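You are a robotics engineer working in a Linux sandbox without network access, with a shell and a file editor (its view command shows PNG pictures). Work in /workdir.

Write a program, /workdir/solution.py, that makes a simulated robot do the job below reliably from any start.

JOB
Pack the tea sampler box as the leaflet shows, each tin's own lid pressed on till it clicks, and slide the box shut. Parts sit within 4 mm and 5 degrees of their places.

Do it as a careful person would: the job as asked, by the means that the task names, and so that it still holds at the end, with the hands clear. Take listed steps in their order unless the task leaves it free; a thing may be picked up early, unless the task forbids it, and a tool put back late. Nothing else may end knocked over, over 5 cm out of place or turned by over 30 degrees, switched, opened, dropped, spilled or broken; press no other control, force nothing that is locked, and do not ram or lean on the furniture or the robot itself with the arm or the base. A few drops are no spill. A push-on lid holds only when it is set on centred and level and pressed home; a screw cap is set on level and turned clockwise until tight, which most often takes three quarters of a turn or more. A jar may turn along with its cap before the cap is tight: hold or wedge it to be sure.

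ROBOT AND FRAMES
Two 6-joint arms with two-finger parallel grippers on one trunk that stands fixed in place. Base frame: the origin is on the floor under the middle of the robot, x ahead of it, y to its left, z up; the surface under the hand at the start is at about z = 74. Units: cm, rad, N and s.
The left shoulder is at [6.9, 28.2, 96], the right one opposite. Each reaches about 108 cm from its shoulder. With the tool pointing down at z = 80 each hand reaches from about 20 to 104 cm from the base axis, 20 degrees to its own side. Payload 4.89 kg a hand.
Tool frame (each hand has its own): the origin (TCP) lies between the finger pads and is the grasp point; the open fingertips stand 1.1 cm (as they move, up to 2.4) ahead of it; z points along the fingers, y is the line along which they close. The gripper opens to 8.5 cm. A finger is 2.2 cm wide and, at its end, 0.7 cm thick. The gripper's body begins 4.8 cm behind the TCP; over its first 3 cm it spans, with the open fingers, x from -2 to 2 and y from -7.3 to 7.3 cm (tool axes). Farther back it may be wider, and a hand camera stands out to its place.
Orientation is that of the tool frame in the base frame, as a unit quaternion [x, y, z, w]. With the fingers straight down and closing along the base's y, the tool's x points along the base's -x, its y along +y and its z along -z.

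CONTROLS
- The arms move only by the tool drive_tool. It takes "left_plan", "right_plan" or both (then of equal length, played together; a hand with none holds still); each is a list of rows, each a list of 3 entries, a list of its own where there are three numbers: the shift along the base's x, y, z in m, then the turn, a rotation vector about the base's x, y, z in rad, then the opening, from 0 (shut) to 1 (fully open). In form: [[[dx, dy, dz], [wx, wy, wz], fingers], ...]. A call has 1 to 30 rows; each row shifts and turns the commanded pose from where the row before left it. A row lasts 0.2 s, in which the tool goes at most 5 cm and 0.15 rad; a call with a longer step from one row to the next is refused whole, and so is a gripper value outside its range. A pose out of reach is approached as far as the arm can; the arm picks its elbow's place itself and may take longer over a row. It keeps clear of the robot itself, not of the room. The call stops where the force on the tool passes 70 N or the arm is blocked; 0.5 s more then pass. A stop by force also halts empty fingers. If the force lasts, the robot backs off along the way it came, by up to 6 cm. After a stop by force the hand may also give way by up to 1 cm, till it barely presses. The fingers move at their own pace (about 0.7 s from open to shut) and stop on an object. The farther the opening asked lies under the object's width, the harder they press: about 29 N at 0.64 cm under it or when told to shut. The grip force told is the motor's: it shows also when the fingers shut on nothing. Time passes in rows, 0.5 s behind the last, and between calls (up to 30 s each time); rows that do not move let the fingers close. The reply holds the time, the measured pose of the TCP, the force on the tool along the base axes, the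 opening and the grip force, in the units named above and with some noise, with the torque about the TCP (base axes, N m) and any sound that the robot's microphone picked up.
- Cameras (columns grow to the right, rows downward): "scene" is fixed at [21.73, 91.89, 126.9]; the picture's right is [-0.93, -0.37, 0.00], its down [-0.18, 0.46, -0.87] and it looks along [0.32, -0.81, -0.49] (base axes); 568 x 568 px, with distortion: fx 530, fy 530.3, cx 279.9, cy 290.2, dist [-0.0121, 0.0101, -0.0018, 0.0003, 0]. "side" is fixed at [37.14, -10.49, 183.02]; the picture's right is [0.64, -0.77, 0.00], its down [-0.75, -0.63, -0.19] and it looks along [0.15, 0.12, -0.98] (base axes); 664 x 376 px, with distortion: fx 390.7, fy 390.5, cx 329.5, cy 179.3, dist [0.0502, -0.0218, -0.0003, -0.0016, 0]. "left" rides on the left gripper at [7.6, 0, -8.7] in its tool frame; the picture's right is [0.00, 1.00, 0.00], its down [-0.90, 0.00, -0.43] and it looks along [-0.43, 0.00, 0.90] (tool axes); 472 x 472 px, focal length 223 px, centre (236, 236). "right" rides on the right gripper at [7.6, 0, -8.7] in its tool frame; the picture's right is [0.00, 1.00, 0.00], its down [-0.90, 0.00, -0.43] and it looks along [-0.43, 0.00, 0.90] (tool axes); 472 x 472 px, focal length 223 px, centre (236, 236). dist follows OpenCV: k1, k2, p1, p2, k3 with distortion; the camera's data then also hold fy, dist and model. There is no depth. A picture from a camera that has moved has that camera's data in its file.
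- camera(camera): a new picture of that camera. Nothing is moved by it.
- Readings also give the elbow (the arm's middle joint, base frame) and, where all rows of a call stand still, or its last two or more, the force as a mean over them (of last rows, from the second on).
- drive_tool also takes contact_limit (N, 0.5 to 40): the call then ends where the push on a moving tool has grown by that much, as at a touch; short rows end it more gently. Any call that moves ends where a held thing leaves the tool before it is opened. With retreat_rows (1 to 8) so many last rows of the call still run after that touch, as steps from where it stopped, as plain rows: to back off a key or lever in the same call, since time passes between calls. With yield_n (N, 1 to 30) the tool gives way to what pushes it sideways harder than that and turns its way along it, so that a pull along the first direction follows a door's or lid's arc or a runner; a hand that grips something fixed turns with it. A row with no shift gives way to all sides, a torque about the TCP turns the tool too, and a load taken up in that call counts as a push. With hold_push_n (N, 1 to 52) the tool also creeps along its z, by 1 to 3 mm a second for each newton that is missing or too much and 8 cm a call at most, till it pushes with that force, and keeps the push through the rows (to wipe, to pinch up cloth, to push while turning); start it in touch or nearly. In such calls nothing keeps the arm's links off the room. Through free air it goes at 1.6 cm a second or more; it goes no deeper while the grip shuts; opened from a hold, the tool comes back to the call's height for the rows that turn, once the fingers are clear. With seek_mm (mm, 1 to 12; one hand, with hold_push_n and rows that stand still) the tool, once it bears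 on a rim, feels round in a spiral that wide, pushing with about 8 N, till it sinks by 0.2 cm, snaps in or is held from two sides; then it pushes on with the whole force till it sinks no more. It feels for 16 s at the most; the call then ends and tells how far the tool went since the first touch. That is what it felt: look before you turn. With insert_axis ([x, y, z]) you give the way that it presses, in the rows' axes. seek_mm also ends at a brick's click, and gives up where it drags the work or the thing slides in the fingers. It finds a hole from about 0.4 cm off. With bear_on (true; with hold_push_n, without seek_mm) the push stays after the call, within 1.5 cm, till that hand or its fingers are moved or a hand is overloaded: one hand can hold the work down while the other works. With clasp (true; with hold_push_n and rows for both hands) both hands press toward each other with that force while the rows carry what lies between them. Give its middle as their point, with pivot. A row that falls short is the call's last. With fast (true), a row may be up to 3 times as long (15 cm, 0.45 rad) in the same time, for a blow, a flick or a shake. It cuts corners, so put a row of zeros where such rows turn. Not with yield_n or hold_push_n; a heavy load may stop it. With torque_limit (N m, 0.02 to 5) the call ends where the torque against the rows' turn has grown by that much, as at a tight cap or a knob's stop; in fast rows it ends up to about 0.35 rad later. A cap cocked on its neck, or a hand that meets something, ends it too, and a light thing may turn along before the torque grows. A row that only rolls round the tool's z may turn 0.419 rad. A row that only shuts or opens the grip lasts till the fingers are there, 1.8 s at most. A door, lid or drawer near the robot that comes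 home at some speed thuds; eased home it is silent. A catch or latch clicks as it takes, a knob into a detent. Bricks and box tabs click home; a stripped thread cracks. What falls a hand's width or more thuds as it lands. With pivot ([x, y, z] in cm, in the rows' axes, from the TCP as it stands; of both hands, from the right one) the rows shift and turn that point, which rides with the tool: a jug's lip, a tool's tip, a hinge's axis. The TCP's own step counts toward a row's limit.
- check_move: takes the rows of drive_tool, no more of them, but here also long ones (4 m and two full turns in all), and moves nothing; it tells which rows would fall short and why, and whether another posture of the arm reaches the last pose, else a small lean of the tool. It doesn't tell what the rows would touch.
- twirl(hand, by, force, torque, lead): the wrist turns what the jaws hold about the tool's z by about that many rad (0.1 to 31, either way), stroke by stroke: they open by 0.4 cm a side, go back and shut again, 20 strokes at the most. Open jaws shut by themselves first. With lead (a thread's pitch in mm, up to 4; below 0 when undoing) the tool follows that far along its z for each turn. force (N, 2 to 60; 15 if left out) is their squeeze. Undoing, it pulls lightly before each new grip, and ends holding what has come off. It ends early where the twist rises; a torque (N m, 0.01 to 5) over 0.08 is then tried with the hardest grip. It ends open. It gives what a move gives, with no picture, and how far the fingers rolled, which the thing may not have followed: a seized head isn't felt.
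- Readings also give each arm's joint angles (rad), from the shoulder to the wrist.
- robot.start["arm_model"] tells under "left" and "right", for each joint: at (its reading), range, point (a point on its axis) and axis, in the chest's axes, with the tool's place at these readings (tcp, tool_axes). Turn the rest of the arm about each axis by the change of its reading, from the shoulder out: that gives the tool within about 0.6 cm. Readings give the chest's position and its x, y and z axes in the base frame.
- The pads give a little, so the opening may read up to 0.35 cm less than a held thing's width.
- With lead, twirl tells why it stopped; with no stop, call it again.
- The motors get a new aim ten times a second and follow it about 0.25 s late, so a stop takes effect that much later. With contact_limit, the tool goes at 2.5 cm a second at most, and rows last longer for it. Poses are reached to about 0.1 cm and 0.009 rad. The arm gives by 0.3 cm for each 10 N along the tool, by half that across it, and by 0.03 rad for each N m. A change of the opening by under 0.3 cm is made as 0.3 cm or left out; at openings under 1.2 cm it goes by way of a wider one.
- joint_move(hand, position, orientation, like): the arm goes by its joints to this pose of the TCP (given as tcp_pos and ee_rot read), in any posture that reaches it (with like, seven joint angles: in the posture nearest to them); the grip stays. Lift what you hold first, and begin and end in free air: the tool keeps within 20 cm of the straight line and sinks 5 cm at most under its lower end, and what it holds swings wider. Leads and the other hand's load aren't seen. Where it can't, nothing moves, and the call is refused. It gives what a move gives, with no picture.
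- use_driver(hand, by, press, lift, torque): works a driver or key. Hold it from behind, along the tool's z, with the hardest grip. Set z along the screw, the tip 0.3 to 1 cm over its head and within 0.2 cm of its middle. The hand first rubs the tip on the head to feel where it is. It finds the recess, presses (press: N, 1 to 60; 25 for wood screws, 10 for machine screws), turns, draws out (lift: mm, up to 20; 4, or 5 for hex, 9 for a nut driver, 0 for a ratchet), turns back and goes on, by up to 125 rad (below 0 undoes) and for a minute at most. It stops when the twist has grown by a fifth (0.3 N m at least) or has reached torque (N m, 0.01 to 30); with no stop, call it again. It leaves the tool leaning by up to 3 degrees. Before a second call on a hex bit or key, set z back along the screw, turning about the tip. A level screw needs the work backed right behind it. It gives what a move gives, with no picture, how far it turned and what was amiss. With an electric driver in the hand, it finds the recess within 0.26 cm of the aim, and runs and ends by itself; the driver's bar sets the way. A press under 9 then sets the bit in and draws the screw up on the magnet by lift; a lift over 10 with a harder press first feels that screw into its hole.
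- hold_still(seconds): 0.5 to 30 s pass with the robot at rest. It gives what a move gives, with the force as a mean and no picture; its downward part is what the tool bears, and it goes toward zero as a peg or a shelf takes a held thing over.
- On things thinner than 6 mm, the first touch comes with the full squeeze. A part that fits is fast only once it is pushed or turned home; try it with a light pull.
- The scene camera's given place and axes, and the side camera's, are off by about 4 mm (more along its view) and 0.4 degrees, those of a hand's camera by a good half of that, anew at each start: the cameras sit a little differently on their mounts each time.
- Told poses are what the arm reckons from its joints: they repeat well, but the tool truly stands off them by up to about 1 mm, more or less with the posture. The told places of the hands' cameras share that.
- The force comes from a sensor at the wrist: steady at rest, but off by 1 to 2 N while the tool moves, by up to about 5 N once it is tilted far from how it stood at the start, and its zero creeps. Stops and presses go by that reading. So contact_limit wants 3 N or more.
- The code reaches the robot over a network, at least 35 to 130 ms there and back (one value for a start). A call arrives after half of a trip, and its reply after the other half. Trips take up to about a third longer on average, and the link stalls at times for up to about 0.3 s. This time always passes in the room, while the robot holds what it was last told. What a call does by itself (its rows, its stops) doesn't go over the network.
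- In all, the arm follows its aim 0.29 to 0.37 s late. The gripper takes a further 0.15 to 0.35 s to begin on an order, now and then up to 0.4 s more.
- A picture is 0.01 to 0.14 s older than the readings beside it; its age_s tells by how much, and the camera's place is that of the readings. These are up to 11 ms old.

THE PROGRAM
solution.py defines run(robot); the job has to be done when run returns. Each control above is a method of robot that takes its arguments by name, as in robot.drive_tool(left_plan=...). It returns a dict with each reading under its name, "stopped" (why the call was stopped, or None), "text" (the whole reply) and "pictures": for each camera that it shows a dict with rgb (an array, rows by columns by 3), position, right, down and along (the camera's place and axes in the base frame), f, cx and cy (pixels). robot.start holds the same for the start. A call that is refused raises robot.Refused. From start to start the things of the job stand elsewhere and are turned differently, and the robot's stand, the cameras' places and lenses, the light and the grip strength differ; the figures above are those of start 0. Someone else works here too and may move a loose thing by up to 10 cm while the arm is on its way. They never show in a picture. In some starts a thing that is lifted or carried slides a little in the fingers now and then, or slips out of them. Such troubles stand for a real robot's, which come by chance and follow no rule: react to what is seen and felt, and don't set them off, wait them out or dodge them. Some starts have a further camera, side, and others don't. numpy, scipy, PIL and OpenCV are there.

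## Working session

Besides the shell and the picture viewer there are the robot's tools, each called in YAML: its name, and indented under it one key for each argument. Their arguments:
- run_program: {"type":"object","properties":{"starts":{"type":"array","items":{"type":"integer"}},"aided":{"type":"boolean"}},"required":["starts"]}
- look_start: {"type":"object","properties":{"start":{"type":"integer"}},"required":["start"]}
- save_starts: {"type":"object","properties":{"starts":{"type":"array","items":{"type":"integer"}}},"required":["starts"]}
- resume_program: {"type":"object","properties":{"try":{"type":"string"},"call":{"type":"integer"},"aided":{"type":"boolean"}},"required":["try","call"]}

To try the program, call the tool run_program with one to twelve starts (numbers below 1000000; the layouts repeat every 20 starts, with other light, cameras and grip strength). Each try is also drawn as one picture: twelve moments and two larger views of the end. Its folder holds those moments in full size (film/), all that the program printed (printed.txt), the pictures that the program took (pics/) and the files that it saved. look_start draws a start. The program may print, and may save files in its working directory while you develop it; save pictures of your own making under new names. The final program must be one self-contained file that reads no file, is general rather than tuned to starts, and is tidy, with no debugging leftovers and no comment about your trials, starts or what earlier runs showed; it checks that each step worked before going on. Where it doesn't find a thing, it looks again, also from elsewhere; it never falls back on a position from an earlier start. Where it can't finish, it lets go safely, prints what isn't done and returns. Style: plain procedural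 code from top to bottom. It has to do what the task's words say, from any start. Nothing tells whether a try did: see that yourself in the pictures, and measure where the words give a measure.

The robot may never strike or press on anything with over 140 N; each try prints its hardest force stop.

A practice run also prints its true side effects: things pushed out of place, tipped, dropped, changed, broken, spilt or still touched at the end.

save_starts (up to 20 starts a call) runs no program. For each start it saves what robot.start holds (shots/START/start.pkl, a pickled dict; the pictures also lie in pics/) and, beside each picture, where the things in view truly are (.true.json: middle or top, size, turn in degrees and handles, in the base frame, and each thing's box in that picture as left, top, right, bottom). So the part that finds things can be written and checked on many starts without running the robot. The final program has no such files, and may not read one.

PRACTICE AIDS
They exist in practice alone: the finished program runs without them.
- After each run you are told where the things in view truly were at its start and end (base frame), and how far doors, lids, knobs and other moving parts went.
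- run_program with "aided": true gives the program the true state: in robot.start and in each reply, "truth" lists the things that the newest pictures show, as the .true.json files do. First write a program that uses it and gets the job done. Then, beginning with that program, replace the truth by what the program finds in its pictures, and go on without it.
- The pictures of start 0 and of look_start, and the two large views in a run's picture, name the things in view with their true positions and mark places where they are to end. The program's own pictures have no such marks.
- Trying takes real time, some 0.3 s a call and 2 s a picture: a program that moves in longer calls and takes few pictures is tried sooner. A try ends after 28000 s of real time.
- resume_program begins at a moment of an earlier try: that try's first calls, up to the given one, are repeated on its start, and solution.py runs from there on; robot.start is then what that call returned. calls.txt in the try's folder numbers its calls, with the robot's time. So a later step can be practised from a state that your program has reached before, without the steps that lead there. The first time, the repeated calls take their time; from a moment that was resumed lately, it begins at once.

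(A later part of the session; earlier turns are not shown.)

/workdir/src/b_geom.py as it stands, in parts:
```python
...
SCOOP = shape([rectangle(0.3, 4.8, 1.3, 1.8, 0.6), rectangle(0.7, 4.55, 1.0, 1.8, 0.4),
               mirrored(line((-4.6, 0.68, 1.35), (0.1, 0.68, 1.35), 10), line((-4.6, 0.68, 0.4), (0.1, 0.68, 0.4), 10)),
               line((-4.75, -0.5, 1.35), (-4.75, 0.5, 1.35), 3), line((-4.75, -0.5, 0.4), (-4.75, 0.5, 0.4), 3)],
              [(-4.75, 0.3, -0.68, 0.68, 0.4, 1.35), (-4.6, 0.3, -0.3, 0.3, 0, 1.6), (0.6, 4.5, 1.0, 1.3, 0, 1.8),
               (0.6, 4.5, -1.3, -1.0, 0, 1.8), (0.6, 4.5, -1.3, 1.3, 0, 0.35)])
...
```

```bash
cd /workdir; cat src/f_grip.py
```

```text
# ---------------------------------------------------------------- picking up

def strain(hand, tool):
    """Grows as the wrist and the arm come near to their limits and as the tool leans."""
    angle, spare = posture(hand, tool)
    return max(0.0, abs(angle) - 145) / 10 + abs(angle) / 2000 + max(0.0, 10 - spare) / 4 + tilt_of(tool @ DOWN) / 100


def tried_before(job, hand, tool):
    """Grows with each grasp that this hand has missed at that place, the more the more alike it was."""
    steps = [twist(missed, tool) for missed in job.misses[hand]]
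    return sum(0.5 + (np.linalg.norm(step[3:]) < 0.4) for step in steps if np.linalg.norm(step[:3]) < 3.0)


def ease_of(job, hand, name, tool, width, clearance):
    """How easily the hand takes a part of this width at this pose, and the opening to come with. None if it can't."""
    others, own = things(job, name), [(job.loose[name], PARTS[name].seen)]
    shut = apply(tool, hand_shape(width).edges[:, :3])
    if (tilt_of(tool @ DOWN) > 50 or not within_reach(hand, tool) or shut[:, 2].min() < job.table[hand] + 0.03
            or gap(shut, others, 0.1) < clearance):
        return None
    choices, trouble = [], strain(hand, tool) + tried_before(job, hand, tool)
    for wide in (width + 1.5, width + 1.0, width + 0.5):
        points = apply(tool, hand_shape(wide).edges[:, :3])
        room, play_room = gap(points - 0.3 * tool[:3, 2], others, 1.5), gap(points, own, 1.0)
        if play_room > 0.1 and room > clearance:
            choices.append((min(room, play_room) + 0.3 * room - trouble, wide))
        if room > play_room > 0.5:
            break
    return max(choices, default=None)


def best_seat(job, hand, name, hold):
    """The seat that is easiest to reach with this hold, and what it costs."""
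    def cost(seat):
        tool = job.box @ seat @ hold
        room = leaflet_gap(job, apply(tool, hand_shape(FULL_OPENING).edges[::3, :3]))
        reached = within_reach(hand, tool) and within_reach(hand, raised(tool, CLEAR_HEIGHT))
        return strain(hand, tool) + max(0.0, 1.5 - room) + 100 * (not reached)

    seat = min(PARTS[name].seats, key=cost)
    return seat, cost(seat) + 2.0 * (hold[2, 3] - PARTS[name].holds[0][2, 3])


def choose_hold(job, name, clearance):
    """The easiest way to take a part so that it can be put in: the hand, the part's spin, the hold and the opening."""
    part, choices = PARTS[name], []
    place = job.box @ frame(30.0) if part.kind == "lid" else job.loose[name]
    for hand, hold in product(HANDS, part.holds):
        cost = best_seat(job, hand, name, hold)[1] + hand_cost(job, hand, place)
        for spin in part.spins if cost < 100 else ():
            tool = job.loose[name] @ frame(yaw=spin) @ hold
            ease = ease_of(job, hand, name, tool, part.width, clearance)
            if ease and tried_before(job, hand, tool) < 2.0:
                choices.append((ease[0] - cost, hand, frame(yaw=spin), hold, ease[1]))
    return max(choices, key=itemgetter(0))[1:] if choices else None


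def spot(job, hand, name, level):
    """Measures a part that stands at this level, close to where it was seen last."""
    view, part, pose = take(job, hand), PARTS[name], job.loose[name]
    pose = frame(*pose[:2, 3], job.table[hand] + level, yaw_of(pose))
    offsets = sidesteps(0.4) + [frame(yaw=180)] * (part.kind == "long")
    spread = [0.5, 0.5, 0, 0, 0, 0.05 * (name not in COLOURS)]
    pose, support = fit_widely(job, [view], part.seen, pose, spread, offsets, [(job.box, FILLED_BOX)])
    if support < 0.6:
        raise Trouble(f"the {name} is not where it was")
    turned = abs(wrap(yaw_of(pose) - yaw_of(job.loose[name]))) > 90
    job.loose[name] = pose
    return turned


def note_grip(job, hand, name, pose):
    """From now on the part is held, at this pose in the tool's frame."""
    del job.loose[name]
    job.grips[hand] = SimpleNamespace(name=name, hand=hand, width=opening(job, hand), pose=pose)
    return job.grips[hand]


def grasp(job, hand, name, hold, width):
    """Closes the fingers on a part, coming in along them. The pads centre it and turn it flat against themselves."""
    goal = job.loose[name] @ hold
    job.misses[hand].append(goal)
    if not feel(job, hand, backed(goal, 2.0), limit=6.0, step=0.5):
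        settle(job, hand, backed(goal, 2.0), 0.08)
        feel(job, hand, goal, limit=5.0)
    x, _, z, _, pitch, _ = twist(tool_pose(job, hand), goal)
    if np.hypot(x, z) < 0.3:
        wide, found = job.fingers[hand], set_fingers(job, hand, width - 0.8)
        if abs(found - width + 0.05) < 0.3 and found > 0.4 * width:
            del job.misses[hand][-1]
            return note_grip(job, hand, name, nudge([x, 0, z, 0, pitch, 0]) @ inverse(hold))
        set_fingers(job, hand, wide)
    play(job, hand, route(job, hand, [backed(goal, 5.0)], 1.5))
    raise Trouble(f"the fingers missed the {name}")


def fetch(job, name):
    """Takes a part. Returns the grip if it can be put in from that, else None."""
    for clearance in CLEARANCES:
        if choice := choose_hold(job, name, clearance):
            return fetch_upright(job, name, *choice)
        ways = {hand: pinches for hand in HANDS if (pinches := pinches_on(job, hand, name, clearance))}
        ease = max((pinches[0][0] for pinches in ways.values()), default=-9.0)
        may_drag = job.nudged.count(name) < 3 and not over_box(job, job.loose[name], PARTS[name].middle)
        if ease < 0 and clearance == CLEARANCES[0] and may_drag and (plan := plan_drag(job, name, ease + 0.5)):
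            return drag(job, name, *plan)
        if ways:
            return fetch_askew(job, name, ways)
    raise Trouble(f"the fingers cannot get at the {name}")


def plan_drag(job, name, least):
    """How to drag a part to where it can be taken with more than this ease: the hand, the tool's pose and the shift."""
    pose, others, hand_points = job.loose[name], things(job, name), hand_shape(0.0).edges[:, :3]
    hand, points = "left" if pose[1, 3] > 0 else "right", apply(pose, PARTS[name].whole.edges[:, :3])
    x, y, _ = points[points[:, 2] > points[:, 2].max() - 0.5].mean(0)
    tools = [tool_at(x, y, points[:, 2].max() + tip_length(0), yaw) @ frame(aside)
             for aside, yaw in product((0.0, 0.7), range(0, 360, 30))]
    points, plans = points + (0, 0, 0.25), []
    for direction in circle(1, 0, 12)[:, :3]:
        rooms = [gap(points + distance * direction, others) for distance in np.arange(0, 5, 0.25)]
        free = 0.25 * np.argmax(np.r_[rooms, -9] < min(rooms[0], 0.0) - 0.05) - 0.25
        for shift in (frame(*(share * free * direction)) for share in (0.5, 0.9) if free > 0.4):
            job.loose[name] = shift @ pose
            for ease, *_ in pinches_on(job, hand, name, CLEARANCES[0])[:1]:
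                for tool in tools:
                    room = min(gap(apply(end, hand_points), others, 0.8) for end in (tool, shift @ tool))
                    if ease > least and room > 0.1 and within_reach(hand, tool):
                        merit = ease + room - strain(hand, tool) - apart(tool, frame(x, y)) / 4
                        plans.append((merit, hand, tool, shift))
    job.loose[name] = pose
    return max(plans, key=itemgetter(0))[1:] if plans else None


def drag(job, name, hand, tool, shift):
    """Presses on a part with the shut fingers and drags it along."""
    job.fingers[take_on(job, hand, tool)] = 0.0
    job.nudged.append(name)
    travel(job, hand, backed(tool, 6.0))
    if 0 < feel(job, hand, backed(tool, -2.0)) < 3.0:
        play(job, hand, [backed(job.aim[hand], -0.3)])
        feel(job, hand, shift @ job.aim[hand], limit=15.0, step=0.25)
        job.loose[name] = shift @ job.loose[name]
    play(job, hand, route(job, hand, [backed(job.aim[hand], 6.0)], 1.5))
    job.lost.add(name)


def fetch_upright(job, name, hand, spin, hold, wide):
    part, pose = PARTS[name], job.loose[name]
    take_on(job, hand, pose)
    job.loose[name], job.fingers[hand], level = pose @ spin, wide, FLOOR * (name in DIVIDERS)
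    travel(job, hand, backed(job.loose[name] @ hold, 6.0))
    if tilt_of(pose) < 4 and abs(pose[2, 3] - job.table[hand] - level) < 0.3 and not over_box(job, pose):
        if spot(job, hand, name, level):
            return fetch(job, name)
    grip = grasp(job, hand, name, hold, part.width)
    if name in DIVIDERS:
        feel(job, hand, backed(job.aim[hand], 1.6), limit=10.0)
    return grip


def pinches_on(job, hand, name, clearance):
    """All ways to take a part as it lies, the easiest first, as their ease, the hold, the width and the opening."""
    pose, found = job.loose[name], []
    for (point, axis, width), sign in product(PARTS[name].pinches, (1, -1)):
        across = sign * pose[:3, :3] @ axis
        if abs(across[2]) < 0.75:
            down, upright = unit(across[2] * across - (0, 0, 1)), frame(*apply(pose, point))
            upright[:3, :3] = np.c_[np.cross(across, down), across, down]
            for swing, depth in product((0, -20, 20, -40, 40), (0.14, 0.4, 0.9)):
                tool = backed(upright @ frame(pitch=swing), tip_length(width) - depth)
                ease = ease_of(job, hand, name, tool, width, clearance)
                if ease:
                    found.append((ease[0] + depth, inverse(pose) @ tool, width, ease[1]))
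    return sorted(found, key=lambda pinch: -pinch[0])


def free_spot(job, name, hands, xs=range(42, 90, 2)):
    """A place on the table with room around it, in easy reach of these hands."""
    others = [(pose, boxed(thing)) for pose, thing in things(job, name)]
    spots = np.array([(x, y, job.box[2, 3] + 1) for x in xs for y in range(-44, 45, 2)])
    spare = np.array([min(posture(hand, tool_at(x, y, z + 15))[1] for hand in hands) for x, y, z in spots])
    room = np.minimum(gaps(spots, others, 11.0), inland(job, spots) + 4)
    return spots[np.argmax(room - np.maximum(0.0, 14 - spare) / 2 - 0.02 * np.abs(spots[:, 1]))]


def meeting_poses(giver, name, pinch, hold, point):
    """Where a part may be passed on above a point: both tools lean alike, each from its own side, cameras high."""
    across = SIDE[giver] * unit(hold[:3, 2] - pinch[:3, 2])
    up = 0.1 * (pinch[:3, 0] + hold[:3, 0]) - pinch[:3, 2] - hold[:3, 2]
    up, turn = unit(up - (up @ across) * across), np.eye(4)
    turn[:3, :3] = np.cross(across, up), across, up
    lean = max(tilt_of(turn @ tool @ DOWN) for tool in (pinch, hold))
    height = point[2] + CLEAR_HEIGHT + 2 + max(0.0, lean - 50) / 3
    return [frame(*point[:2], height, yaw) @ turn @ frame(*-PARTS[name].middle) for yaw in range(-45, 46, 15)]


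def plan_handover(job, giver, name, pinches):
    """The best pinch from which the other hand can take over, with that hand's hold, its spin and the meeting pose."""
    part, taker, point, plans = PARTS[name], OTHER[giver], free_spot(job, name, HANDS, (54, 56)), []
    taking = hand_shape(part.width + 1.8)
    holds = [(hold, best_seat(job, taker, name, hold)[1]) for hold in part.holds if hold[2, 3] == part.holds[0][2, 3]]
    for pinch, (hold, cost), spin in product(pinches[:80], holds, part.spins):
        ease, first, width, _ = pinch
        second, giving = frame(yaw=spin) @ hold, hand_shape(width + 1.0)
        if first[:3, 2] @ second[:3, 2] < 0.6:
            room = min(gap(apply(second, taking.edges[::2, :3]), [(first, giving)], 1.5),
                       gap(apply(first, giving.edges[::2, :3]), [(second, taking)], 1.5))
            for meeting in meeting_poses(giver, name, first, second, point) if room > 0.3 else ():
                tools = {giver: meeting @ first, taker: meeting @ second}
                if all(map(within_reach, tools, tools.values())):
                    strains = sum(map(strain, tools, tools.values()))
                    plans.append((ease + room - cost - strains, tools, pinch, hold, frame(yaw=spin), meeting))
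    for hand in HANDS:
        park(job, hand)
    for _, tools, *plan in sorted(plans, key=itemgetter(0), reverse=True)[:200:4]:
        if all(can_come_in(job, hand, tool) for hand, tool in tools.items()):
            return plan
    return None


def fetch_askew(job, name, ways):
    """Takes a part as it lies. If it is turned over, it is passed to the other hand the right way round, and that
    hand's grip is returned; else it is set down where it can be taken better."""
    pose = job.loose[name]
    giver = take_on(job, max(ways, key=lambda hand: ways[hand][0][0] - hand_cost(job, hand, pose)), pose)
    taker, plan = OTHER[giver], tilt_of(pose) > 10 and plan_handover(job, giver, name, ways[giver])
    _, first, width, job.fingers[giver] = plan[0] if plan else ways[giver][0]
    travel(job, giver, backed(pose @ first, 8.0))
    given = grasp(job, giver, name, first, width)
    feel(job, giver, backed(job.aim[giver], 1.5), limit=10.0)
    if not plan:
        free_hands(job)
        return None
    _, hold, spin, meeting = plan
    travel(job, giver, meeting @ inverse(given.pose))
    job.loose[name] = tool_pose(job, giver) @ given.pose @ spin
    job.fingers[taker] = PARTS[name].width + (1.0 if name == "scoop" else 1.8)
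    travel(job, taker, backed(job.loose[name] @ hold, 8.0))
    grip = grasp(job, taker, name, hold, PARTS[name].width)
    job.grips[giver] = None
    let_go(job, giver, 1.0)
    move(job, giver, backed(job.aim[giver], 6.0))
    take_on(job, taker, meeting)
    return grip


def carry_aside(job, hand):
    """Brings what the hand holds to just above a free place on the table, turned so that it is easy to take again."""
    grip, tool = job.grips[hand], job.aim[hand]
    if tilt_of(tool @ DOWN) > 52:
        tool = tool_at(*tool[:3, 3], heading(tool))
    middle = apply(tool @ grip.pose, PARTS[grip.name].middle)
    place = frame(*free_spot(job, grip.name, [hand])[:2], job.table[hand] - apply(tool, bulk(job, hand))[:, 2].min())

    def cost(goal):
        job.loose[grip.name] = goal @ grip.pose
        room = gap(apply(goal @ grip.pose, PARTS[grip.name].whole.edges[:, :3]), things(job, grip.name), 1.5)
        return strain(hand, goal) + (choose_hold(job, grip.name, CLEARANCES[0]) is None) - 2 * room

    goal = min((place @ frame(yaw=yaw) @ frame(*-middle[:2]) @ tool for yaw in range(0, 360, 30)), key=cost)
    del job.loose[grip.name]
    travel(job, take_on(job, hand, place), raised(goal, 2.0))


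def free_hands(job):
    """Sets down what the hands hold."""
    for hand in HANDS:
        if job.grips[hand]:
            attempt(job, carry_aside, hand)
        if job.grips[hand]:
            feel(job, hand, raised(job.aim[hand], job.table[hand] - apply(job.aim[hand], bulk(job, hand))[:, 2].min()))
            let_go(job, hand, 1.0)
```

```bash
cd /workdir; d=runs/068_start230; sed -n 326,360p $d/log.txt | cut -c1-220; sed -n 450,522p $d/calls.txt | cut -c1-200; ls $d/pics | awk -F_ '$1>=449 && $1<=530' | tr '\n' ' '
```

```text
#449 t=704 pack ['scoop']
  #452 spot SCOOP 0.87 [0.13 0.02 0.   0.   0.   0.43]
  #453 r lim 6.0 box[-37.74  18.76   5.61] F[ 0.4 -0.1  0.3] w0.8  
  #457 r lim 5.0 box[-37.85  18.77   3.57] F[0.2 0.2 0.3] w0.8  
  #458 r fingers -0.45 -> 0.27 grip 29.9
  #462 measure_grip SCOOP 0.88 [-0.07 -0.06  0.44  0.33 -0.67  0.02]
  #462 refind_box FILLED_BOX 0.98 [0.03 0.03 0.   0.   0.   0.09]
  #465 r lim 4.0 box[ 8.46 -2.6   4.21] F[ 0.6 -0.1  0.2] w0.3 row 20 (right hand): TOUCH 
  #470 TRUE caddy scoop (0.20 0.13 z1.5 t0 y0)
  #473 refind_box FILLED_BOX 1.00 [0.01 0.02 0.   0.   0.   0.04]
  #473 look_over SCOOP 0.71 [-0.21  0.14  0.04 -0.15 -0.01  0.67]
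  #476 r lim 4.0 box[ 9.13 -2.26  4.45] F[0.4 0.4 0. ] w0.0  
  #477 r opened 1.00 -> 0.95 F[-0.8 -2.3  2.6]
  #478 r lim 8.0 box[ 8.97 -2.37  4.6 ] F[-2.7 -1.4  2.4] w0.95  
  #483 TRUE mint tin (-0.20 -0.09 z2.5 t0); caddy scoop (-0.20 0.11 z1.5 t0 y0); mint lid (-0.20 -0.09 z4.2 t0)
  #486 refind_box FILLED_BOX 0.99 [ 0.02 -0.01  0.    0.    0.    0.1 ]
  #486 look_over SCOOP 0.70 [-0.17 -0.21  0.06 -0.23  0.09  0.96]
  #492 r lim 4.0 box[ 8.77 -2.43  4.47] F[0.1 0.3 0.2] w0.0  
  #494 r lim 8.0 box[ 8.89 -2.55  4.61] F[-1.  -0.1  2.7] w0.99  
  #499 TRUE caddy scoop (-0.40 0.11 z1.5 t0 y0)
  #502 refind_box FILLED_BOX 1.00 [ 0.    0.01  0.    0.    0.   -0.1 ]
  #502 look_over SCOOP 0.73 [-0.1  -0.37 -0.01 -0.15 -0.07  0.66]
  #506 r lim 4.0 box[ 8.58 -2.43  4.47] F[-0.2 -0.2 -0.1] w0.0  
  #508 r lim 8.0 box[ 8.93 -2.57  4.63] F[-1.1 -0.6  2.5] w0.99  
  #516 refind_box FILLED_BOX 0.98 [ 0.   -0.    0.    0.    0.    0.06]
  #516 look_over SCOOP 0.79 [-0.07 -0.54 -0.01 -0.07  0.03  0.8 ]
  #519 l lim 6.0 box[ 7.48 -2.58  6.37] F[-0.8  0.9  0.6] w0.8 row 8 (left hand): TOUCH 
  #520 TROUBLE in fetch: the fingers missed the scoop
#520 t=818 relocate ['scoop']
#520 t=818 survey []
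  box [61.63  2.95 73.99] 87.7 lost {'scoop'}
  #570 refind_box FILLED_BOX 0.91 [ 0.   -0.06  0.    0.    0.    0.09]
  #570 found 17s 0.46 base[61.94 11.64 75.51] box[8.69 0.1  1.52] tilt 1 yaw -2
  #573 r lim 6.0 box[ 7.38 -2.61  6.62] F[-0.1  0.2  0.7] w0.95 row 8 (right hand): TOUCH 
  #574 TROUBLE in fetch: the fingers missed the scoop
450 707.8 s drive_tool
451 712.5 s drive_tool
452 712.6 s camera
453 715.0 s drive_tool
454 715.9 s drive_tool
455 716.8 s drive_tool
456 717.7 s drive_tool
457 719.5 s drive_tool
458 721.2 s drive_tool
459 727.9 s drive_tool
460 729.3 s drive_tool
461 730.2 s drive_tool
462 730.2 s camera
463 731.2 s drive_tool
464 732.1 s drive_tool
465 737.0 s drive_tool
466 738.3 s drive_tool
467 740.1 s drive_tool
468 741.2 s drive_tool
469 742.1 s drive_tool
470 742.2 s camera
471 745.1 s drive_tool
472 746.0 s drive_tool
473 746.1 s camera
474 749.3 s drive_tool
475 750.5 s drive_tool
476 752.6 s drive_tool
477 754.3 s drive_tool
478 755.6 s drive_tool
479 757.4 s drive_tool
480 759.1 s drive_tool
481 760.2 s drive_tool
482 761.1 s drive_tool
483 761.2 s camera
484 764.1 s drive_tool
485 765.1 s drive_tool
486 765.1 s camera
487 768.3 s drive_tool
488 769.5 s drive_tool
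489 770.4 s drive_tool
490 771.3 s drive_tool
491 772.2 s drive_tool
492 774.2 s drive_tool
493 775.9 s drive_tool
494 777.2 s drive_tool
495 779.0 s drive_tool
496 780.7 s drive_tool
497 781.8 s drive_tool
498 782.7 s drive_tool
499 782.8 s camera
500 785.7 s drive_tool
501 786.7 s drive_tool
502 786.7 s camera
503 790.0 s drive_tool
504 791.1 s drive_tool
505 792.0 s drive_tool
506 793.9 s drive_tool
507 795.6 s drive_tool
508 797.2 s drive_tool
509 798.9 s drive_tool
510 800.6 s drive_tool
511 801.8 s drive_tool
512 802.7 s drive_tool
513 802.7 s camera
514 805.7 s drive_tool
515 806.6 s drive_tool
516 806.7 s camera
517 811.1 s drive_tool
518 814.6 s drive_tool
519 817.1 s drive_tool
520 818.2 s drive_tool
521 820.7 s drive_tool
522 821.7 s drive_tool
457_left.json 457_left.png 460_left.json 460_left.png 468_left.json 468_left.png 476_left.json 476_left.png 491_left.json 491_left.png 494_left.json 494_left.png 502_right.json 502_right.png 513_right.json 513_right.png 521_right.json 521_right.png 524_right.json 524_right.png 
```

```bash
cd /workdir; cat src/d_vision.py; cat dev/trace.py
```

```text
# ---------------------------------------------------------------- seeing

def camera_pose(picture):
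    axes = np.array([picture["right"], picture["down"], picture["along"]], float).T
    pose = frame(*picture["position"])
    pose[:3, :3] = Rotation.from_matrix(axes).as_matrix()
    return pose


def take(job, hand):
    """A picture from a hand's camera, with the tool's pose and opening at that moment."""
    picture = job.robot.camera(camera=hand)["pictures"][hand]
    return SimpleNamespace(hand=hand, rgb=cv2.GaussianBlur(np.asarray(picture["rgb"], np.float32), (0, 0), 0.7),
                           tool=camera_pose(picture) @ inverse(job.told_mount[hand]), width=opening(job, hand),
                           f=picture["f"], centre=np.array([picture["cx"], picture["cy"]]) - 0.5)


def eye(job, view):
    return view.tool @ job.mount[view.hand]


def pixels(view, points):
    """Where points in the camera's frame show."""
    return view.centre + view.f * points[..., :2] / np.maximum(points[..., 2:], 0.1)


def sample(image, at):
    at = np.asarray(at, np.float32)
    return cv2.remap(image, at[..., 0], at[..., 1], cv2.INTER_CUBIC, borderMode=cv2.BORDER_REPLICATE)


def hidden(origin, points, blocks):
    """Which points the blocks hide from an eye at origin."""
    rays = origin - points
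    rays[np.abs(rays) < 1e-9] = 1e-9
    low = (blocks[None, :, 0::2] + 0.04 - points[:, None]) / rays[:, None]
    high = (blocks[None, :, 1::2] - 0.04 - points[:, None]) / rays[:, None]
    enter, leave = np.minimum(low, high).max(2), np.maximum(low, high).min(2)
    return ((leave > enter) & (leave > 0) & (enter < 1)).any(1)


def in_sight(job, view, points, covers=()):
    """Which points (base frame) the picture shows. Covers are the poses and shapes of things that may be in the way."""
    camera = eye(job, view)
    at = pixels(view, apply(inverse(camera), points))
    seen = (at.min(1) > 5) & (at.max(1) < len(view.rgb) - 6)
    for pose, blocks in [(view.tool, gripper_blocks(view.width))] + [(pose, thing.blocks) for pose, thing in covers]:
        seen &= ~hidden(apply(inverse(pose), camera[:3, 3]), apply(inverse(pose), points), blocks)
    return seen


def edges_in_sight(job, view, thing, pose, covers=()):
    points = thing.edges[:, :3]
    seen = in_sight(job, view, apply(pose, points), [(pose, thing), *covers])
    if thing.outline:
        beyond = 2 * points - apply(inverse(pose), eye(job, view)[:3, 3])
        seen &= ~hidden(beyond, points, thing.blocks) | (thing.edges[:, 6] != ANY_STEP)
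    return thing.edges[seen]


def find_edges(view, to_camera, edges, reach):
    """Looks across each edge for its step in colour or its thin line. Returns the pixel, the normal and a weight."""
    at = pixels(view, apply(to_camera, edges[:, :3]))
    along = unit(pixels(view, apply(to_camera, edges[:, :3] + 0.02 * edges[:, 3:6])) - at)
    normal = along[:, ::-1] * [1, -1]
    offsets = np.arange(-reach - 2, reach + 2.01, 0.25)
    across = at[:, None] + offsets[None, :, None] * normal[:, None]
    profile = sum(sample(view.rgb, across + k * along[:, None]) for k in (-1.2, 0, 1.2)) / 3
    change, offsets = profile[:, 8:-4] - profile[:, 4:-8], offsets[7:-7]
    steps = np.linalg.norm(change, axis=2) * ((change.sum(2) <= 0) | (edges[:, 6:] != DARK_ON_LEFT))
    ridges = (profile[:, 6:-6] - profile[:, :-12]) * (profile[:, 6:-6] - profile[:, 12:])
    lines = np.sqrt(np.maximum(ridges.sum(2), 0))
    slope = np.where(edges[:, 6:] == THIN_LINE, 2 * lines, steps)
    before, middle, after = slope[:, :-2], slope[:, 1:-1], slope[:, 2:]
    score = np.where((middle > before) & (middle >= after), middle * np.exp(-0.85 * (offsets / reach) ** 2), 0)
    best = np.arange(len(at)), score.argmax(1)
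    vertex = (before[best] - after[best]) / (2 * (before[best] - 2 * middle[best] + after[best]) - 1e-6)
    found = at + (offsets[best[1]] + 0.25 * np.clip(vertex, -0.5, 0.5))[:, None] * normal
    return found, normal, np.where(score[best] > 2.5, np.minimum(1.0, middle[best] / 14), 0) ** 2


def align(terms, layout, spread, reaches, guess=0.0):
    """Finds the unknowns that lay edges onto pictures. Terms are pairs of a view and edges; layout(unknowns) gives
    each term's transform into its camera. Returns the unknowns and, for each term, which edges are confirmed."""
    spread = np.array(spread, float)
    x = np.zeros(len(spread)) + guess
    for reach in reaches:
        found = [find_edges(view, to_camera, edges, reach)
                 for (view, edges), to_camera in zip(terms, layout(x * spread))]
        strength = np.concatenate([weights for _, _, weights in found])

        def misses(trial):
            placed = zip(terms, layout(trial * spread), found)
            return np.concatenate([((pixels(view, apply(to_camera, edges[:, :3])) - at) * normal).sum(1)
                                   for (view, edges), to_camera, (at, normal, _) in placed])

        slopes = np.stack([(misses(x + step) - misses(x)) / 0.01 for step in 0.01 * np.eye(len(x))], 1)
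        for _ in range(5):
            miss = misses(x)
            weighted = slopes.T * strength / (1 + (miss / (0.28 * reach)) ** 2)
            x = x - np.linalg.solve(weighted @ slopes + 0.5 * np.eye(len(x)), weighted @ miss + 0.5 * x)
    confirmed = (np.abs(misses(x)) < 0.8) & (strength > 0.1)
    return x * spread, np.split(confirmed, np.cumsum([len(edges) for _, edges in terms])[:-1])


def fit(job, views, thing, pose, spread, reaches=(4, 2.5, 1.5), covers=()):
    """Refines a thing's pose. Spread tells how far each shift and turn (rad), in its own frame, may be off.
    Returns the pose and the share of its edges that the pictures confirm."""
    terms = [(view, edges_in_sight(job, view, thing, pose, covers)) for view in views]
    terms = [(view, edges) for view, edges in terms if len(edges) >= 6]
    if not terms:
        return pose, 0.0
    to_cameras = [inverse(eye(job, view)) @ pose for view, _ in terms]
    step, confirmed = align(terms, lambda x: [to_camera @ nudge(x) for to_camera in to_cameras], spread, reaches)
    return pose @ nudge(step), float(np.concatenate(confirmed).mean())


def fit_widely(job, views, thing, pose, spread, offsets, covers=(), head_start=0.08):
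    """The best of several fits that begin at these offsets from the pose; the pose itself is given a head start."""
    trials = [fit(job, views, thing, pose @ offset, spread, (5, 3, 1.5), covers) for offset in [np.eye(4), *offsets]]
    return max(trials, key=lambda trial: trial[1] + head_start * (trial is trials[0]))


def sidesteps(distance):
    return [frame(distance), frame(-distance), frame(y=distance), frame(y=-distance)]


def viewpoint(point, height, yaw, ahead=9.0):
    """The tool pose whose camera, that high above the point, sees it so many degrees ahead of straight down."""
    return tool_at(*point[:2], point[2] + height - 8.7, yaw) @ frame(x=height * np.tan(np.radians(ahead)) - 7.6)


def look(job, hand, tool):
    """Takes a picture from this pose, or from as near to it as the arm reaches."""
    towards_ease = unit(np.array([50, SIDE[hand] * 30, tool[2, 3]]) - tool[:3, 3])
    tools = [frame(*(distance * towards_ease)) @ tool for distance in range(30)]
    attempt(job, travel, hand, next((tool for tool in tools if posture(hand, tool)[1] > 3.0), tool))
    rest(job, hand)
    return take(job, hand)


def calibrate_on_fingers(job, hand, views):
    """Works out how the camera sits on its hand from the open fingers."""
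    terms, mount = [(view, OPEN_PADS) for view in views], job.told_mount[hand]
    trials = [align(terms, lambda x: [inverse(mount @ nudge(x))] * len(terms), MOUNT_SPREAD, (5, 3.5, 2.5, 1.5),
                    [a, b, 0, 0, 0, 0]) for a in (0, -1, 1) for b in (0, -1, 1)]
    job.mount[hand] = mount @ nudge(max(trials, key=lambda trial: np.mean(trial[1]))[0])


def calibrate_on_box(job, hand, views):
    """Refines that with several sights of the empty box. Returns the share of its edges that are confirmed."""
    mount, box = job.mount[hand], job.box
    terms = [(view, OPEN_PADS) for view in views] * 2
    terms += [(view, edges_in_sight(job, view, EMPTY_BOX, box)) for view in views]

    def layout(x):
        to_camera = inverse(mount @ nudge(x[:6]))
        placed = box @ nudge([*x[6:9], 0, 0, x[9]])
        return [to_camera] * 2 * len(views) + [to_camera @ inverse(view.tool) @ placed for view in views]

    x, confirmed = align(terms, layout, MOUNT_SPREAD + [1.0, 1.0, 1.0, 0.05], (4, 2.5, 1.5, 1.5))
    job.mount[hand], job.box = mount @ nudge(x[:6]), box @ nudge([*x[6:9], 0, 0, x[9]])
    job.table[hand] = job.box[2, 3]
    return float(np.concatenate(confirmed[-len(views):]).mean())




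# ================= development tracing (not part of the final program)
import pickle, sys, time, base64, zlib, traceback
np.set_printoptions(precision=2, suppress=True, linewidth=200)
DEV = SimpleNamespace(calls=0, job=None, fits=[], drops={}, log=[], finds=[], armed=None, truth=None, tries=8, go_on=False, most=1400)
def say(*a): DEV.log.append(' '.join(map(str, a)))
class Counting:
    def __init__(s, r): s.r = r; s.start = r.start; s.Refused = r.Refused
    def __getattr__(s, k):
        f = getattr(s.r, k)
        def g(**kw):
            j = DEV.job
            if k == 'check_move':
                DEV.calls += 1; out = f(**kw); say('  check', list(kw)[0], out['text'][-120:].replace('\n', ' ')); return out
            DEV.calls += 1
            if DEV.calls > DEV.most: raise KeyboardInterrupt('too many calls')
            h = 'left' if 'left_plan' in kw or kw.get('hand') == 'left' else 'right'
            cut = None
            if k == 'drive_tool' and DEV.armed and j.grips[h] and 'contact_limit' not in kw and len(kw[h + '_plan']) > 5:
                rows = kw[h + '_plan']; cut = max(1, min(len(rows) - 1, int(DEV.armed * len(rows)) - 2)); DEV.armed = None
                j.fingers[h] = j.grips[h].width + 0.7
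                rows = (rows + [[[0, 0, 0], [0, 0, 0], 0]] * 3)[:min(30, cut + 4)]
                kw[h + '_plan'] = rows[:cut] + [[a, b, j.fingers[h] / FULL_OPENING] for a, b, _ in rows[cut:]]
            out = f(**kw)
            if k == 'camera': DEV.truth = out.get('truth')
            if cut: out['stopped'] = 'TEST DROP: the held thing left the tool'
            if k != 'camera':
                lim = kw.get('contact_limit')
                if getattr(DEV, 'joints', False) or 'short' in out['text'] or 'reach' in out['text']: say(f"  #{DEV.calls} {h[0]} JOINTS {np.degrees(out[h + '_joint angles']).round()} tcp {np.array(out[h + '_tcp_pos'])} z {Rotation.from_quat(out[h + '_ee_rot']).as_matrix()[:, 2]} x {Rotation.from_quat(out[h + '_ee_rot']).as_matrix()[:, 0]}", ' '.join(l for l in out['text'].split('\n') if 'short' in l or 'reach' in l)[:250])
                if lim or out['stopped'] or out.get('heard'):
                    p = np.array(out[h + '_tcp_pos']); q = apply(inverse(j.box), p) if j and j.box is not None else p
                    say(f"  #{DEV.calls} {h[0]} lim {lim} box{q} F{np.array(out[h + '_ft_force'])} w{out[h + '_gripper_width']} {(out['stopped'] or '').replace('the force on the tool changed by as much as was asked', 'TOUCH').replace('stopped in ', '').split('; the commanded')[0][:200]} {out.get('heard') or ''}")
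            return out
        return g
_begin = begin
def begin(robot):
    if hasattr(DEV, 'chance'):
        rng = np.random.default_rng(int(np.asarray(robot.start['pictures']['left']['rgb']).sum()))
        DEV.drops = {n: [float(rng.uniform(*DEV.span))] for n in ORDER if rng.uniform() < DEV.chance.get(PARTS[n].kind, 0)}
    DEV.job = _begin(Counting(robot)); return DEV.job
_take = take
def take(job, hand):
    v = _take(job, hand); v.call = DEV.calls; v.truth = DEV.truth
    if v.truth: true_places(v.truth)
    return v
DEV.told = {}
def true_places(truth):
    b = next((t for t in truth if t['name'] == 'sampler box'), None)
    if b is None: return
    B = inverse(frame(*b['centre'][:2], 74, b['yaw'])); out = []
    for t in truth:
        p = apply(B, t['centre']); n = t['name']
        if n == 'sampler box' or abs(p[0]) > 12 or abs(p[1]) > 7 or p[2] > 6.5: continue
        if n[:-4] in CELLS: g = CELLS[n[:-4]]
        elif n == 'long divider': g = (LONG_SEAT, 0)
        elif n == 'short divider': g = (min(SHORT_SEATS, key=lambda s: abs(s - p[0])), 0); n += str(g[0])
        elif n == 'caddy scoop': g = (9.2, 0)
        elif n == 'sliding lid': g = (.2, 0)
        else: continue
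        d = np.r_[p[:2] - g, p[2]]
        if n not in DEV.told or np.abs(DEV.told[n] - d).max() > 0.12:
            DEV.told[n] = d; out.append(f"{n} ({d[0]:.2f} {d[1]:.2f} z{d[2]:.1f} t{t['tilt']}" + (f" y{wrap(t['yaw'] - b['yaw']):.0f})" if n[:-4] not in CELLS else ")"))
        DEV.last = getattr(DEV, 'last', {}); DEV.last[n] = (d, t['tilt'])
    if out: say(f"  #{DEV.calls} TRUE", '; '.join(out))
def _name(th):
    return next((k for k, v in globals().items() if v is th), 'other')
def _logged(fn):
    def g(job, views, thing, pose, *a, **k):
        p, s = fn(job, views, thing, pose, *a, **k); who = sys._getframe(1).f_code.co_name
        if who not in ('fit_widely', 'best_fit', 'weigh', '<listcomp>') and not (who == 'look_over' and fn is _fit):
            d = twist(pose, p); d[3:] *= 57.3
            for v in views: DEV.fits.append((v.call, v.hand, _name(thing), pose, p, s, v.width, job.mount[v.hand], job.told_mount[v.hand]))
            say(f"  #{views[-1].call} {who} {_name(thing)} {s:.2f} {d}")
        return p, s
    return g
_fit = fit; fit = _logged(fit); fit_widely = _logged(fit_widely)
def _state(job): return {k: v for k, v in vars(job).items() if k not in ('robot', 'now')}
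def _traced(name):
    f = globals()[name]
    def g(job, *a, **k):
        words = [x for x in a if isinstance(x, (str, int, float))]
        if name in STEPS_SAVED:
            pickle.dump(_state(job), open(f'state_{DEV.calls}.pkl', 'wb')); say(f"#{DEV.calls} t={job.now['clock']:.0f} {name} {words}")
        if name == 'find_askew':
            pickle.dump((_state(job), [SimpleNamespace(**{**vars(v), 'rgb': np.uint8(np.round(v.rgb))}) for v in a[0]], a[1], a[2]), open(f'find_{DEV.calls}.pkl', 'wb'))
        if name == 'put_in' and DEV.drops.get(a[0].name): DEV.armed = DEV.drops[a[0].name].pop(0)
        t = time.time()
        try: out = f(job, *a, **k)
        except (TypeError, ValueError, KeyError, AttributeError, IndexError, NameError) as e:
            if not hasattr(e, 'told'): print(traceback.format_exc()[-400:]); e.told = 1
            raise
        except Trouble as e:
            if name == 'pack' and DEV.go_on: print('SKIPPED', a[0], e); job.loose.pop(a[0], 0); job.packed[a[0]] = PARTS[a[0]].seats[0]; return
            if not hasattr(e, 'told'): say(f"  #{DEV.calls} TROUBLE in {name}: {e}"); e.told = 1
            raise
        if name == 'find_askew': say(f"  #{DEV.calls} found {time.time() - t:.0f}s", None if out[1] is None else f"{out[0]:.2f} base{apply(out[1], PARTS[a[1]].middle)} box{apply(inverse(job.box) @ out[1], PARTS[a[1]].middle)} tilt {tilt_of(out[1]):.0f} yaw {yaw_of(out[1]):.0f}")
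        if name == 'plan_drag': say(f"  drag {time.time() - t:.0f}s", out and f"{out[0]} at box{apply(inverse(job.box), out[1][:3, 3])} by box{job.box[:3, :3].T @ out[2][:3, 3]}")
        if name == 'pinches_on' and out and sys._getframe(1).f_code.co_name != 'plan_drag': say(f"  pinches {len(out)} {time.time() - t:.0f}s", out and f"best {out[0][0]:.2f} w{out[0][2]}")
        if name == 'plan_handover': say(f"  handover {time.time() - t:.0f}s", out and f"ease {out[0][0]:.2f} w{out[0][2]} pinch at {out[0][1][:3, 3]} z {out[0][1][:3, 2]} meet {out[3][:3, 3]}")
        if name == 'set_fingers' and job.fingers[a[0]] < out - 0.15: say(f"  #{DEV.calls} {a[0][0]} fingers {a[1]:.2f} -> {out} grip {job.now[a[0] + '_grip_force']}")
        if name == 'set_fingers' and job.fingers[a[0]] > out + 0.15: say(f"  spread {a[1]} -> {out} grip {job.now[a[0] + '_grip_force']}")
        if name == 'set_fingers' and np.linalg.norm(job.now[a[0] + '_ft_force']) > 3: say(f"  #{DEV.calls} {a[0][0]} opened {a[1]:.2f} -> {out} F{np.array(job.now[a[0] + '_ft_force'])}")
        if name == 'survey': say('  box', job.box[:3, 3], round(yaw_of(job.box), 1), 'lost', job.lost)
        if name == 'tint' and sys._getframe(1).f_code.co_name == 'check_kind': n = job.grips[a[0][0].hand].name; say('  kind', n, {k[:4]: round(float(mismatch(k, *out)), 2) for k in COLOURS if k[-3:] == n[-3:]}, round(float(out[1]), 2))
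        if name == 'turn_for_lid' and out: say('  turn', out)
        return out
    globals()[name] = g
STEPS_SAVED = ['lift_lying_tin', 'survey', 'pack', 'relocate', 'make_room_for_lid', 'fetch_askew', 'insert_lid']
for _k in STEPS_SAVED + ['set_fingers', 'find_askew', 'put_in', 'fetch', 'press_cap', 'pinches_on', 'plan_handover', 'plan_drag', 'turn_for_lid', 'free_hands', 'tint']: _traced(_k)
INSERTS['lid'] = insert_lid
_run = run
def run(robot):
    try:
        (resumed if 'resumed' in globals() else _run)(robot)
    except BaseException:
        e = traceback.format_exc(); print(e[-40:] if 'too many calls' in e else e[-330:])
    pickle.dump(_state(DEV.job), open(f'state_{DEV.calls}.pkl', 'wb')); pickle.dump(DEV.fits, open('fits.pkl', 'wb')); open('log.txt', 'w').write('\n'.join(DEV.log) + '\n')
    print('calls', DEV.calls, 'clock', DEV.job.now['clock'])
    if hasattr(DEV, 'last'): print('off:', ' '.join(f"{n[:3]}{n[-3:]} {np.hypot(*d[:2]):.2f}" for n, (d, t) in DEV.last.items() if np.hypot(*d[:2]) > 0.25 or t > 2))
def restore(robot, blob, calls):
    job = SimpleNamespace(robot=Counting(robot), now=robot.start, **pickle.loads(zlib.decompress(base64.b64decode(blob))))
    job.nudged = getattr(job, 'nudged', [])
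    DEV.job = job; DEV.calls = calls; return job
```

```bash
cd /workdir; for f in runs/0[5-6]*/log.txt; do n=$(grep -c "look_over SCOOP" $f); if [ $n -gt 1 ] && grep -q "lim 8.0 box\[ *[89]\." $f; then echo "== $f"; grep -E "look_over SCOOP|TRUE.*caddy|lim 8.0 box\[ *[89]\..* -?[12]\.[0-9]* +4\.|lim 4.0 box\[ *[89]\." $f | sed -e 's/[a-z ]* tin ([^)]*); //g' | cut -c1-130; fi; done | tail -80
```

```text
  #575 look_over SCOOP 0.81 [-0.05  0.11 -0.03 -0.05 -0.26  2.82]
  #582 r lim 4.0 box[ 9.15 -2.5   4.47] F[-0.3  0.   0. ] w0.0  
  #584 r lim 8.0 box[ 9.   -2.53  4.43] F[ 0.1  0.1 -0.3] w0.96  
  #589 TRUEcaddy scoop (0.00 -0.06 z1.5 t0 y-2); rooibos lid (-0.15 -0.05 z4.2 t0)
  #592 look_over SCOOP 0.81 [ 0.1   0.04 -0.04 -0.11 -0.19 -1.88]
== runs/061_start214/log.txt
  #512 r lim 4.0 box[ 8.39 -2.46  4.08] F[ 0.8 -0.5  3.8] w0.29  
  #517 TRUEcaddy scoop (0.14 0.09 z1.5 t0 y3)
  #520 look_over SCOOP 0.89 [-0.07  0.1   0.04  0.01 -0.09  3.1 ]
  #524 r lim 4.0 box[ 9.23 -2.45  4.37] F[1.4 0.6 2.1] w0.0  
  #526 r lim 8.0 box[ 8.99 -2.53  4.35] F[ 0.9 -0.4  1.9] w0.96  
  #531 TRUE caddy scoop (0.03 -0.10 z1.5 t0 y-2)
  #534 look_over SCOOP 0.85 [ 0.06 -0.01 -0.02 -0.08 -0.05 -1.82]
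== runs/061_start215/log.txt
  #519 r lim 4.0 box[ 8.36 -2.36  4.03] F[0.  0.6 1.2] w0.26 row 21 (right hand): TOUCH 
  #524 TRUE long divider (-0.01 -0.08 z2.4 t0 y1);caddy scoop (0.03 0.06 z1.5 t0 y4); rooibos lid (0.08 -0.03 z4.2 t0); hibiscus l
  #527 look_over SCOOP 0.77 [-0.03  0.01 -0.03  0.05 -0.09  3.21]
  #531 r lim 4.0 box[ 9.04 -2.53  4.41] F[-0.1  0.2  0.2] w0.0  
  #533 r lim 8.0 box[ 8.95 -2.52  4.43] F[-0.5 -0.2  0.3] w0.96  
  #541 look_over SCOOP 0.77 [ 0.03 -0.    0.05 -0.04 -0.13 -0.99]
== runs/063_start217/log.txt
  #543 r lim 4.0 box[ 8.38 -2.53  4.16] F[ 0.7 -0.2  1.4] w0.3  
  #548 TRUE caddy scoop (0.00 -0.06 z1.5 t0 y4)
  #551 look_over SCOOP 0.73 [ 0.02 -0.01 -0.04 -0.    0.16  4.03]
  #554 r lim 4.0 box[ 9.1  -2.55  4.41] F[ 0.4 -0.1  0.2] w0.0  
  #556 r lim 8.0 box[ 8.97 -2.58  4.42] F[ 0.5 -0.3  0.3] w0.96  
  #564 look_over SCOOP 0.89 [ 0.1   0.01 -0.05 -0.02  0.2  -0.69]
== runs/063_start219/log.txt
  #479 r lim 4.0 box[ 8.39 -2.45  4.12] F[0.  0.1 1.1] w0.29  
  #484 TRUEcaddy scoop (0.08 0.07 z1.5 t0 y3)
  #487 look_over SCOOP 0.93 [ 0.04  0.2   0.09 -0.01 -0.01  2.74]
  #491 r lim 4.0 box[ 9.25 -2.66  4.4 ] F[0.  0.5 1.1] w0.0  
  #493 r lim 8.0 box[ 8.99 -2.6   4.4 ] F[0.6 0.3 0.4] w0.96  
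  #501 look_over SCOOP 0.80 [ 0.01  0.03  0.01 -0.14 -0.05 -1.75]
== runs/063_start222/log.txt
  #516 r lim 4.0 box[ 8.37 -2.33  4.16] F[-1.1  0.   1.4] w0.28  
  #521 TRUE caddy scoop (0.00 -0.04 z1.5 t0 y3)
  #524 look_over SCOOP 0.88 [ 0.02  0.04  0.03 -0.09 -0.21  3.29]
  #527 r lim 4.0 box[ 9.13 -2.58  4.43] F[-0.9  0.3  1. ] w0.0  
  #529 r lim 8.0 box[ 8.96 -2.51  4.42] F[-1.3 -0.4  0.7] w0.94  
  #537 look_over SCOOP 0.83 [ 0.01 -0.02 -0.01 -0.11 -0.07 -1.71]
== runs/063_start223/log.txt
  #588 r lim 4.0 box[ 8.28 -2.32  4.08] F[-0.6  0.2  1.1] w0.29  
  #593 TRUE caddy scoop (0.00 -0.12 z1.5 t0 y4)
  #596 look_over SCOOP 0.77 [ 0.01 -0.04 -0.07  0.03 -0.07  3.75]
  #601 r lim 4.0 box[ 9.09 -2.59  4.41] F[0.1 0.8 1.3] w0.0  
  #603 r lim 8.0 box[ 8.94 -2.52  4.41] F[-0.7  0.9 -0.3] w0.97  
  #611 look_over SCOOP 0.87 [-0.06 -0.05 -0.09  0.19 -0.03 -0.65]
  #701 TRUEcaddy scoop (0.00 0.14 z1.5 t0 y0); sliding lid (0.00 0.10 z6.1 t0 y0)
== runs/068_start229/log.txt
  #466 r lim 4.0 box[ 8.41 -2.49  4.22] F[0.6 0.4 0.5] w0.29  
  #471 TRUE long divider (-0.11 0.07 z2.4 t0 y1); short divider6.3 (-0.09 0.13 z2.4 t0 y90); caddy scoop (0.11 0.15 z1.5 t0 y2)
  #474 look_over SCOOP 0.80 [-0.06  0.21  0.03  0.07  0.19  1.21]
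  #481 r lim 4.0 box[ 9.12 -2.53  4.54] F[0.2 0.2 0.2] w0.0  
  #483 r lim 8.0 box[ 8.85 -2.58  4.43] F[ 0.6 -0.1  0.2] w0.96  
  #488 TRUE caddy scoop (-0.09 0.14 z1.5 t0 y0)
  #491 look_over SCOOP 0.79 [-0.06 -0.03  0.03  0.1   0.32 -1.19]
  #520 TRUEcaddy scoop (-0.09 -0.02 z1.5 t0 y-1); sliding lid (-0.10 0.01 z6.1 t0 y0); rooibos lid (0.13 0.08 z4.2 t0)
== runs/068_start230/log.txt
  #465 r lim 4.0 box[ 8.46 -2.6   4.21] F[ 0.6 -0.1  0.2] w0.3 row 20 (right hand): TOUCH 
  #470 TRUE caddy scoop (0.20 0.13 z1.5 t0 y0)
  #473 look_over SCOOP 0.71 [-0.21  0.14  0.04 -0.15 -0.01  0.67]
  #476 r lim 4.0 box[ 9.13 -2.26  4.45] F[0.4 0.4 0. ] w0.0  
  #478 r lim 8.0 box[ 8.97 -2.37  4.6 ] F[-2.7 -1.4  2.4] w0.95  
  #483 TRUEcaddy scoop (-0.20 0.11 z1.5 t0 y0); mint lid (-0.20 -0.09 z4.2 t0)
  #486 look_over SCOOP 0.70 [-0.17 -0.21  0.06 -0.23  0.09  0.96]
  #492 r lim 4.0 box[ 8.77 -2.43  4.47] F[0.1 0.3 0.2] w0.0  
  #494 r lim 8.0 box[ 8.89 -2.55  4.61] F[-1.  -0.1  2.7] w0.99  
  #499 TRUE caddy scoop (-0.40 0.11 z1.5 t0 y0)
  #502 look_over SCOOP 0.73 [-0.1  -0.37 -0.01 -0.15 -0.07  0.66]
  #506 r lim 4.0 box[ 8.58 -2.43  4.47] F[-0.2 -0.2 -0.1] w0.0  
  #508 r lim 8.0 box[ 8.93 -2.57  4.63] F[-1.1 -0.6  2.5] w0.99  
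  #516 look_over SCOOP 0.79 [-0.07 -0.54 -0.01 -0.07  0.03  0.8 ]
== runs/068_start231/log.txt
  #542 r lim 4.0 box[ 8.35 -2.51  4.14] F[-0.7  0.2  0.4] w0.28  
  #547 TRUEcaddy scoop (0.10 -0.02 z1.5 t0 y4)
  #550 look_over SCOOP 0.73 [ 0.04  0.   -0.03  0.08  0.05  4.08]
  #555 r lim 4.0 box[ 9.12 -2.64  4.47] F[-0.6  0.3  0.4] w0.0  
  #557 r lim 8.0 box[ 9.01 -2.58  4.46] F[ 0.1  0.1 -0.2] w0.96  
  #565 look_over SCOOP 0.93 [ 0.02  0.02 -0.04  0.   -0.01 -0.31]
```

```bash
cd /workdir; d=runs/068_start230; ls $d/pics/*.png | sed 's/.*\///' | sort -n | awk -F_ '$1>=495 && $1<=600' | tr '\n' ' '; python3 - <<'E'
import cv2,glob,numpy as np
fs=sorted(glob.glob('runs/068_start230/pics/*.png'),key=lambda s:int(s.split('/')[-1].split('_')[0]))
fs=[f for f in fs if 513<=int(f.split('/')[-1].split('_')[0])<=575][:6]
ims=[]
for f in fs:
    im=cv2.resize(cv2.imread(f)[60:380,76:396],None,fx=1.6,fy=1.6,interpolation=cv2.INTER_CUBIC); cv2.putText(im,f.split('/')[-1],(4,18),0,.6,(0,255,255),2); ims.append(im)
cv2.imwrite('v/a.png',np.vstack([np.hstack(ims[:3]),np.hstack(ims[3:])]))
E
```

```text
502_right.png 513_right.png 521_right.png 524_right.png 534_right.png 537_right.png 551_right.png 554_right.png 565_right.png 568_right.png 576_left.png 579_left.png 582_left.png 585_left.png 589_right.png 592_right.png 595_right.png 598_right.png 
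```

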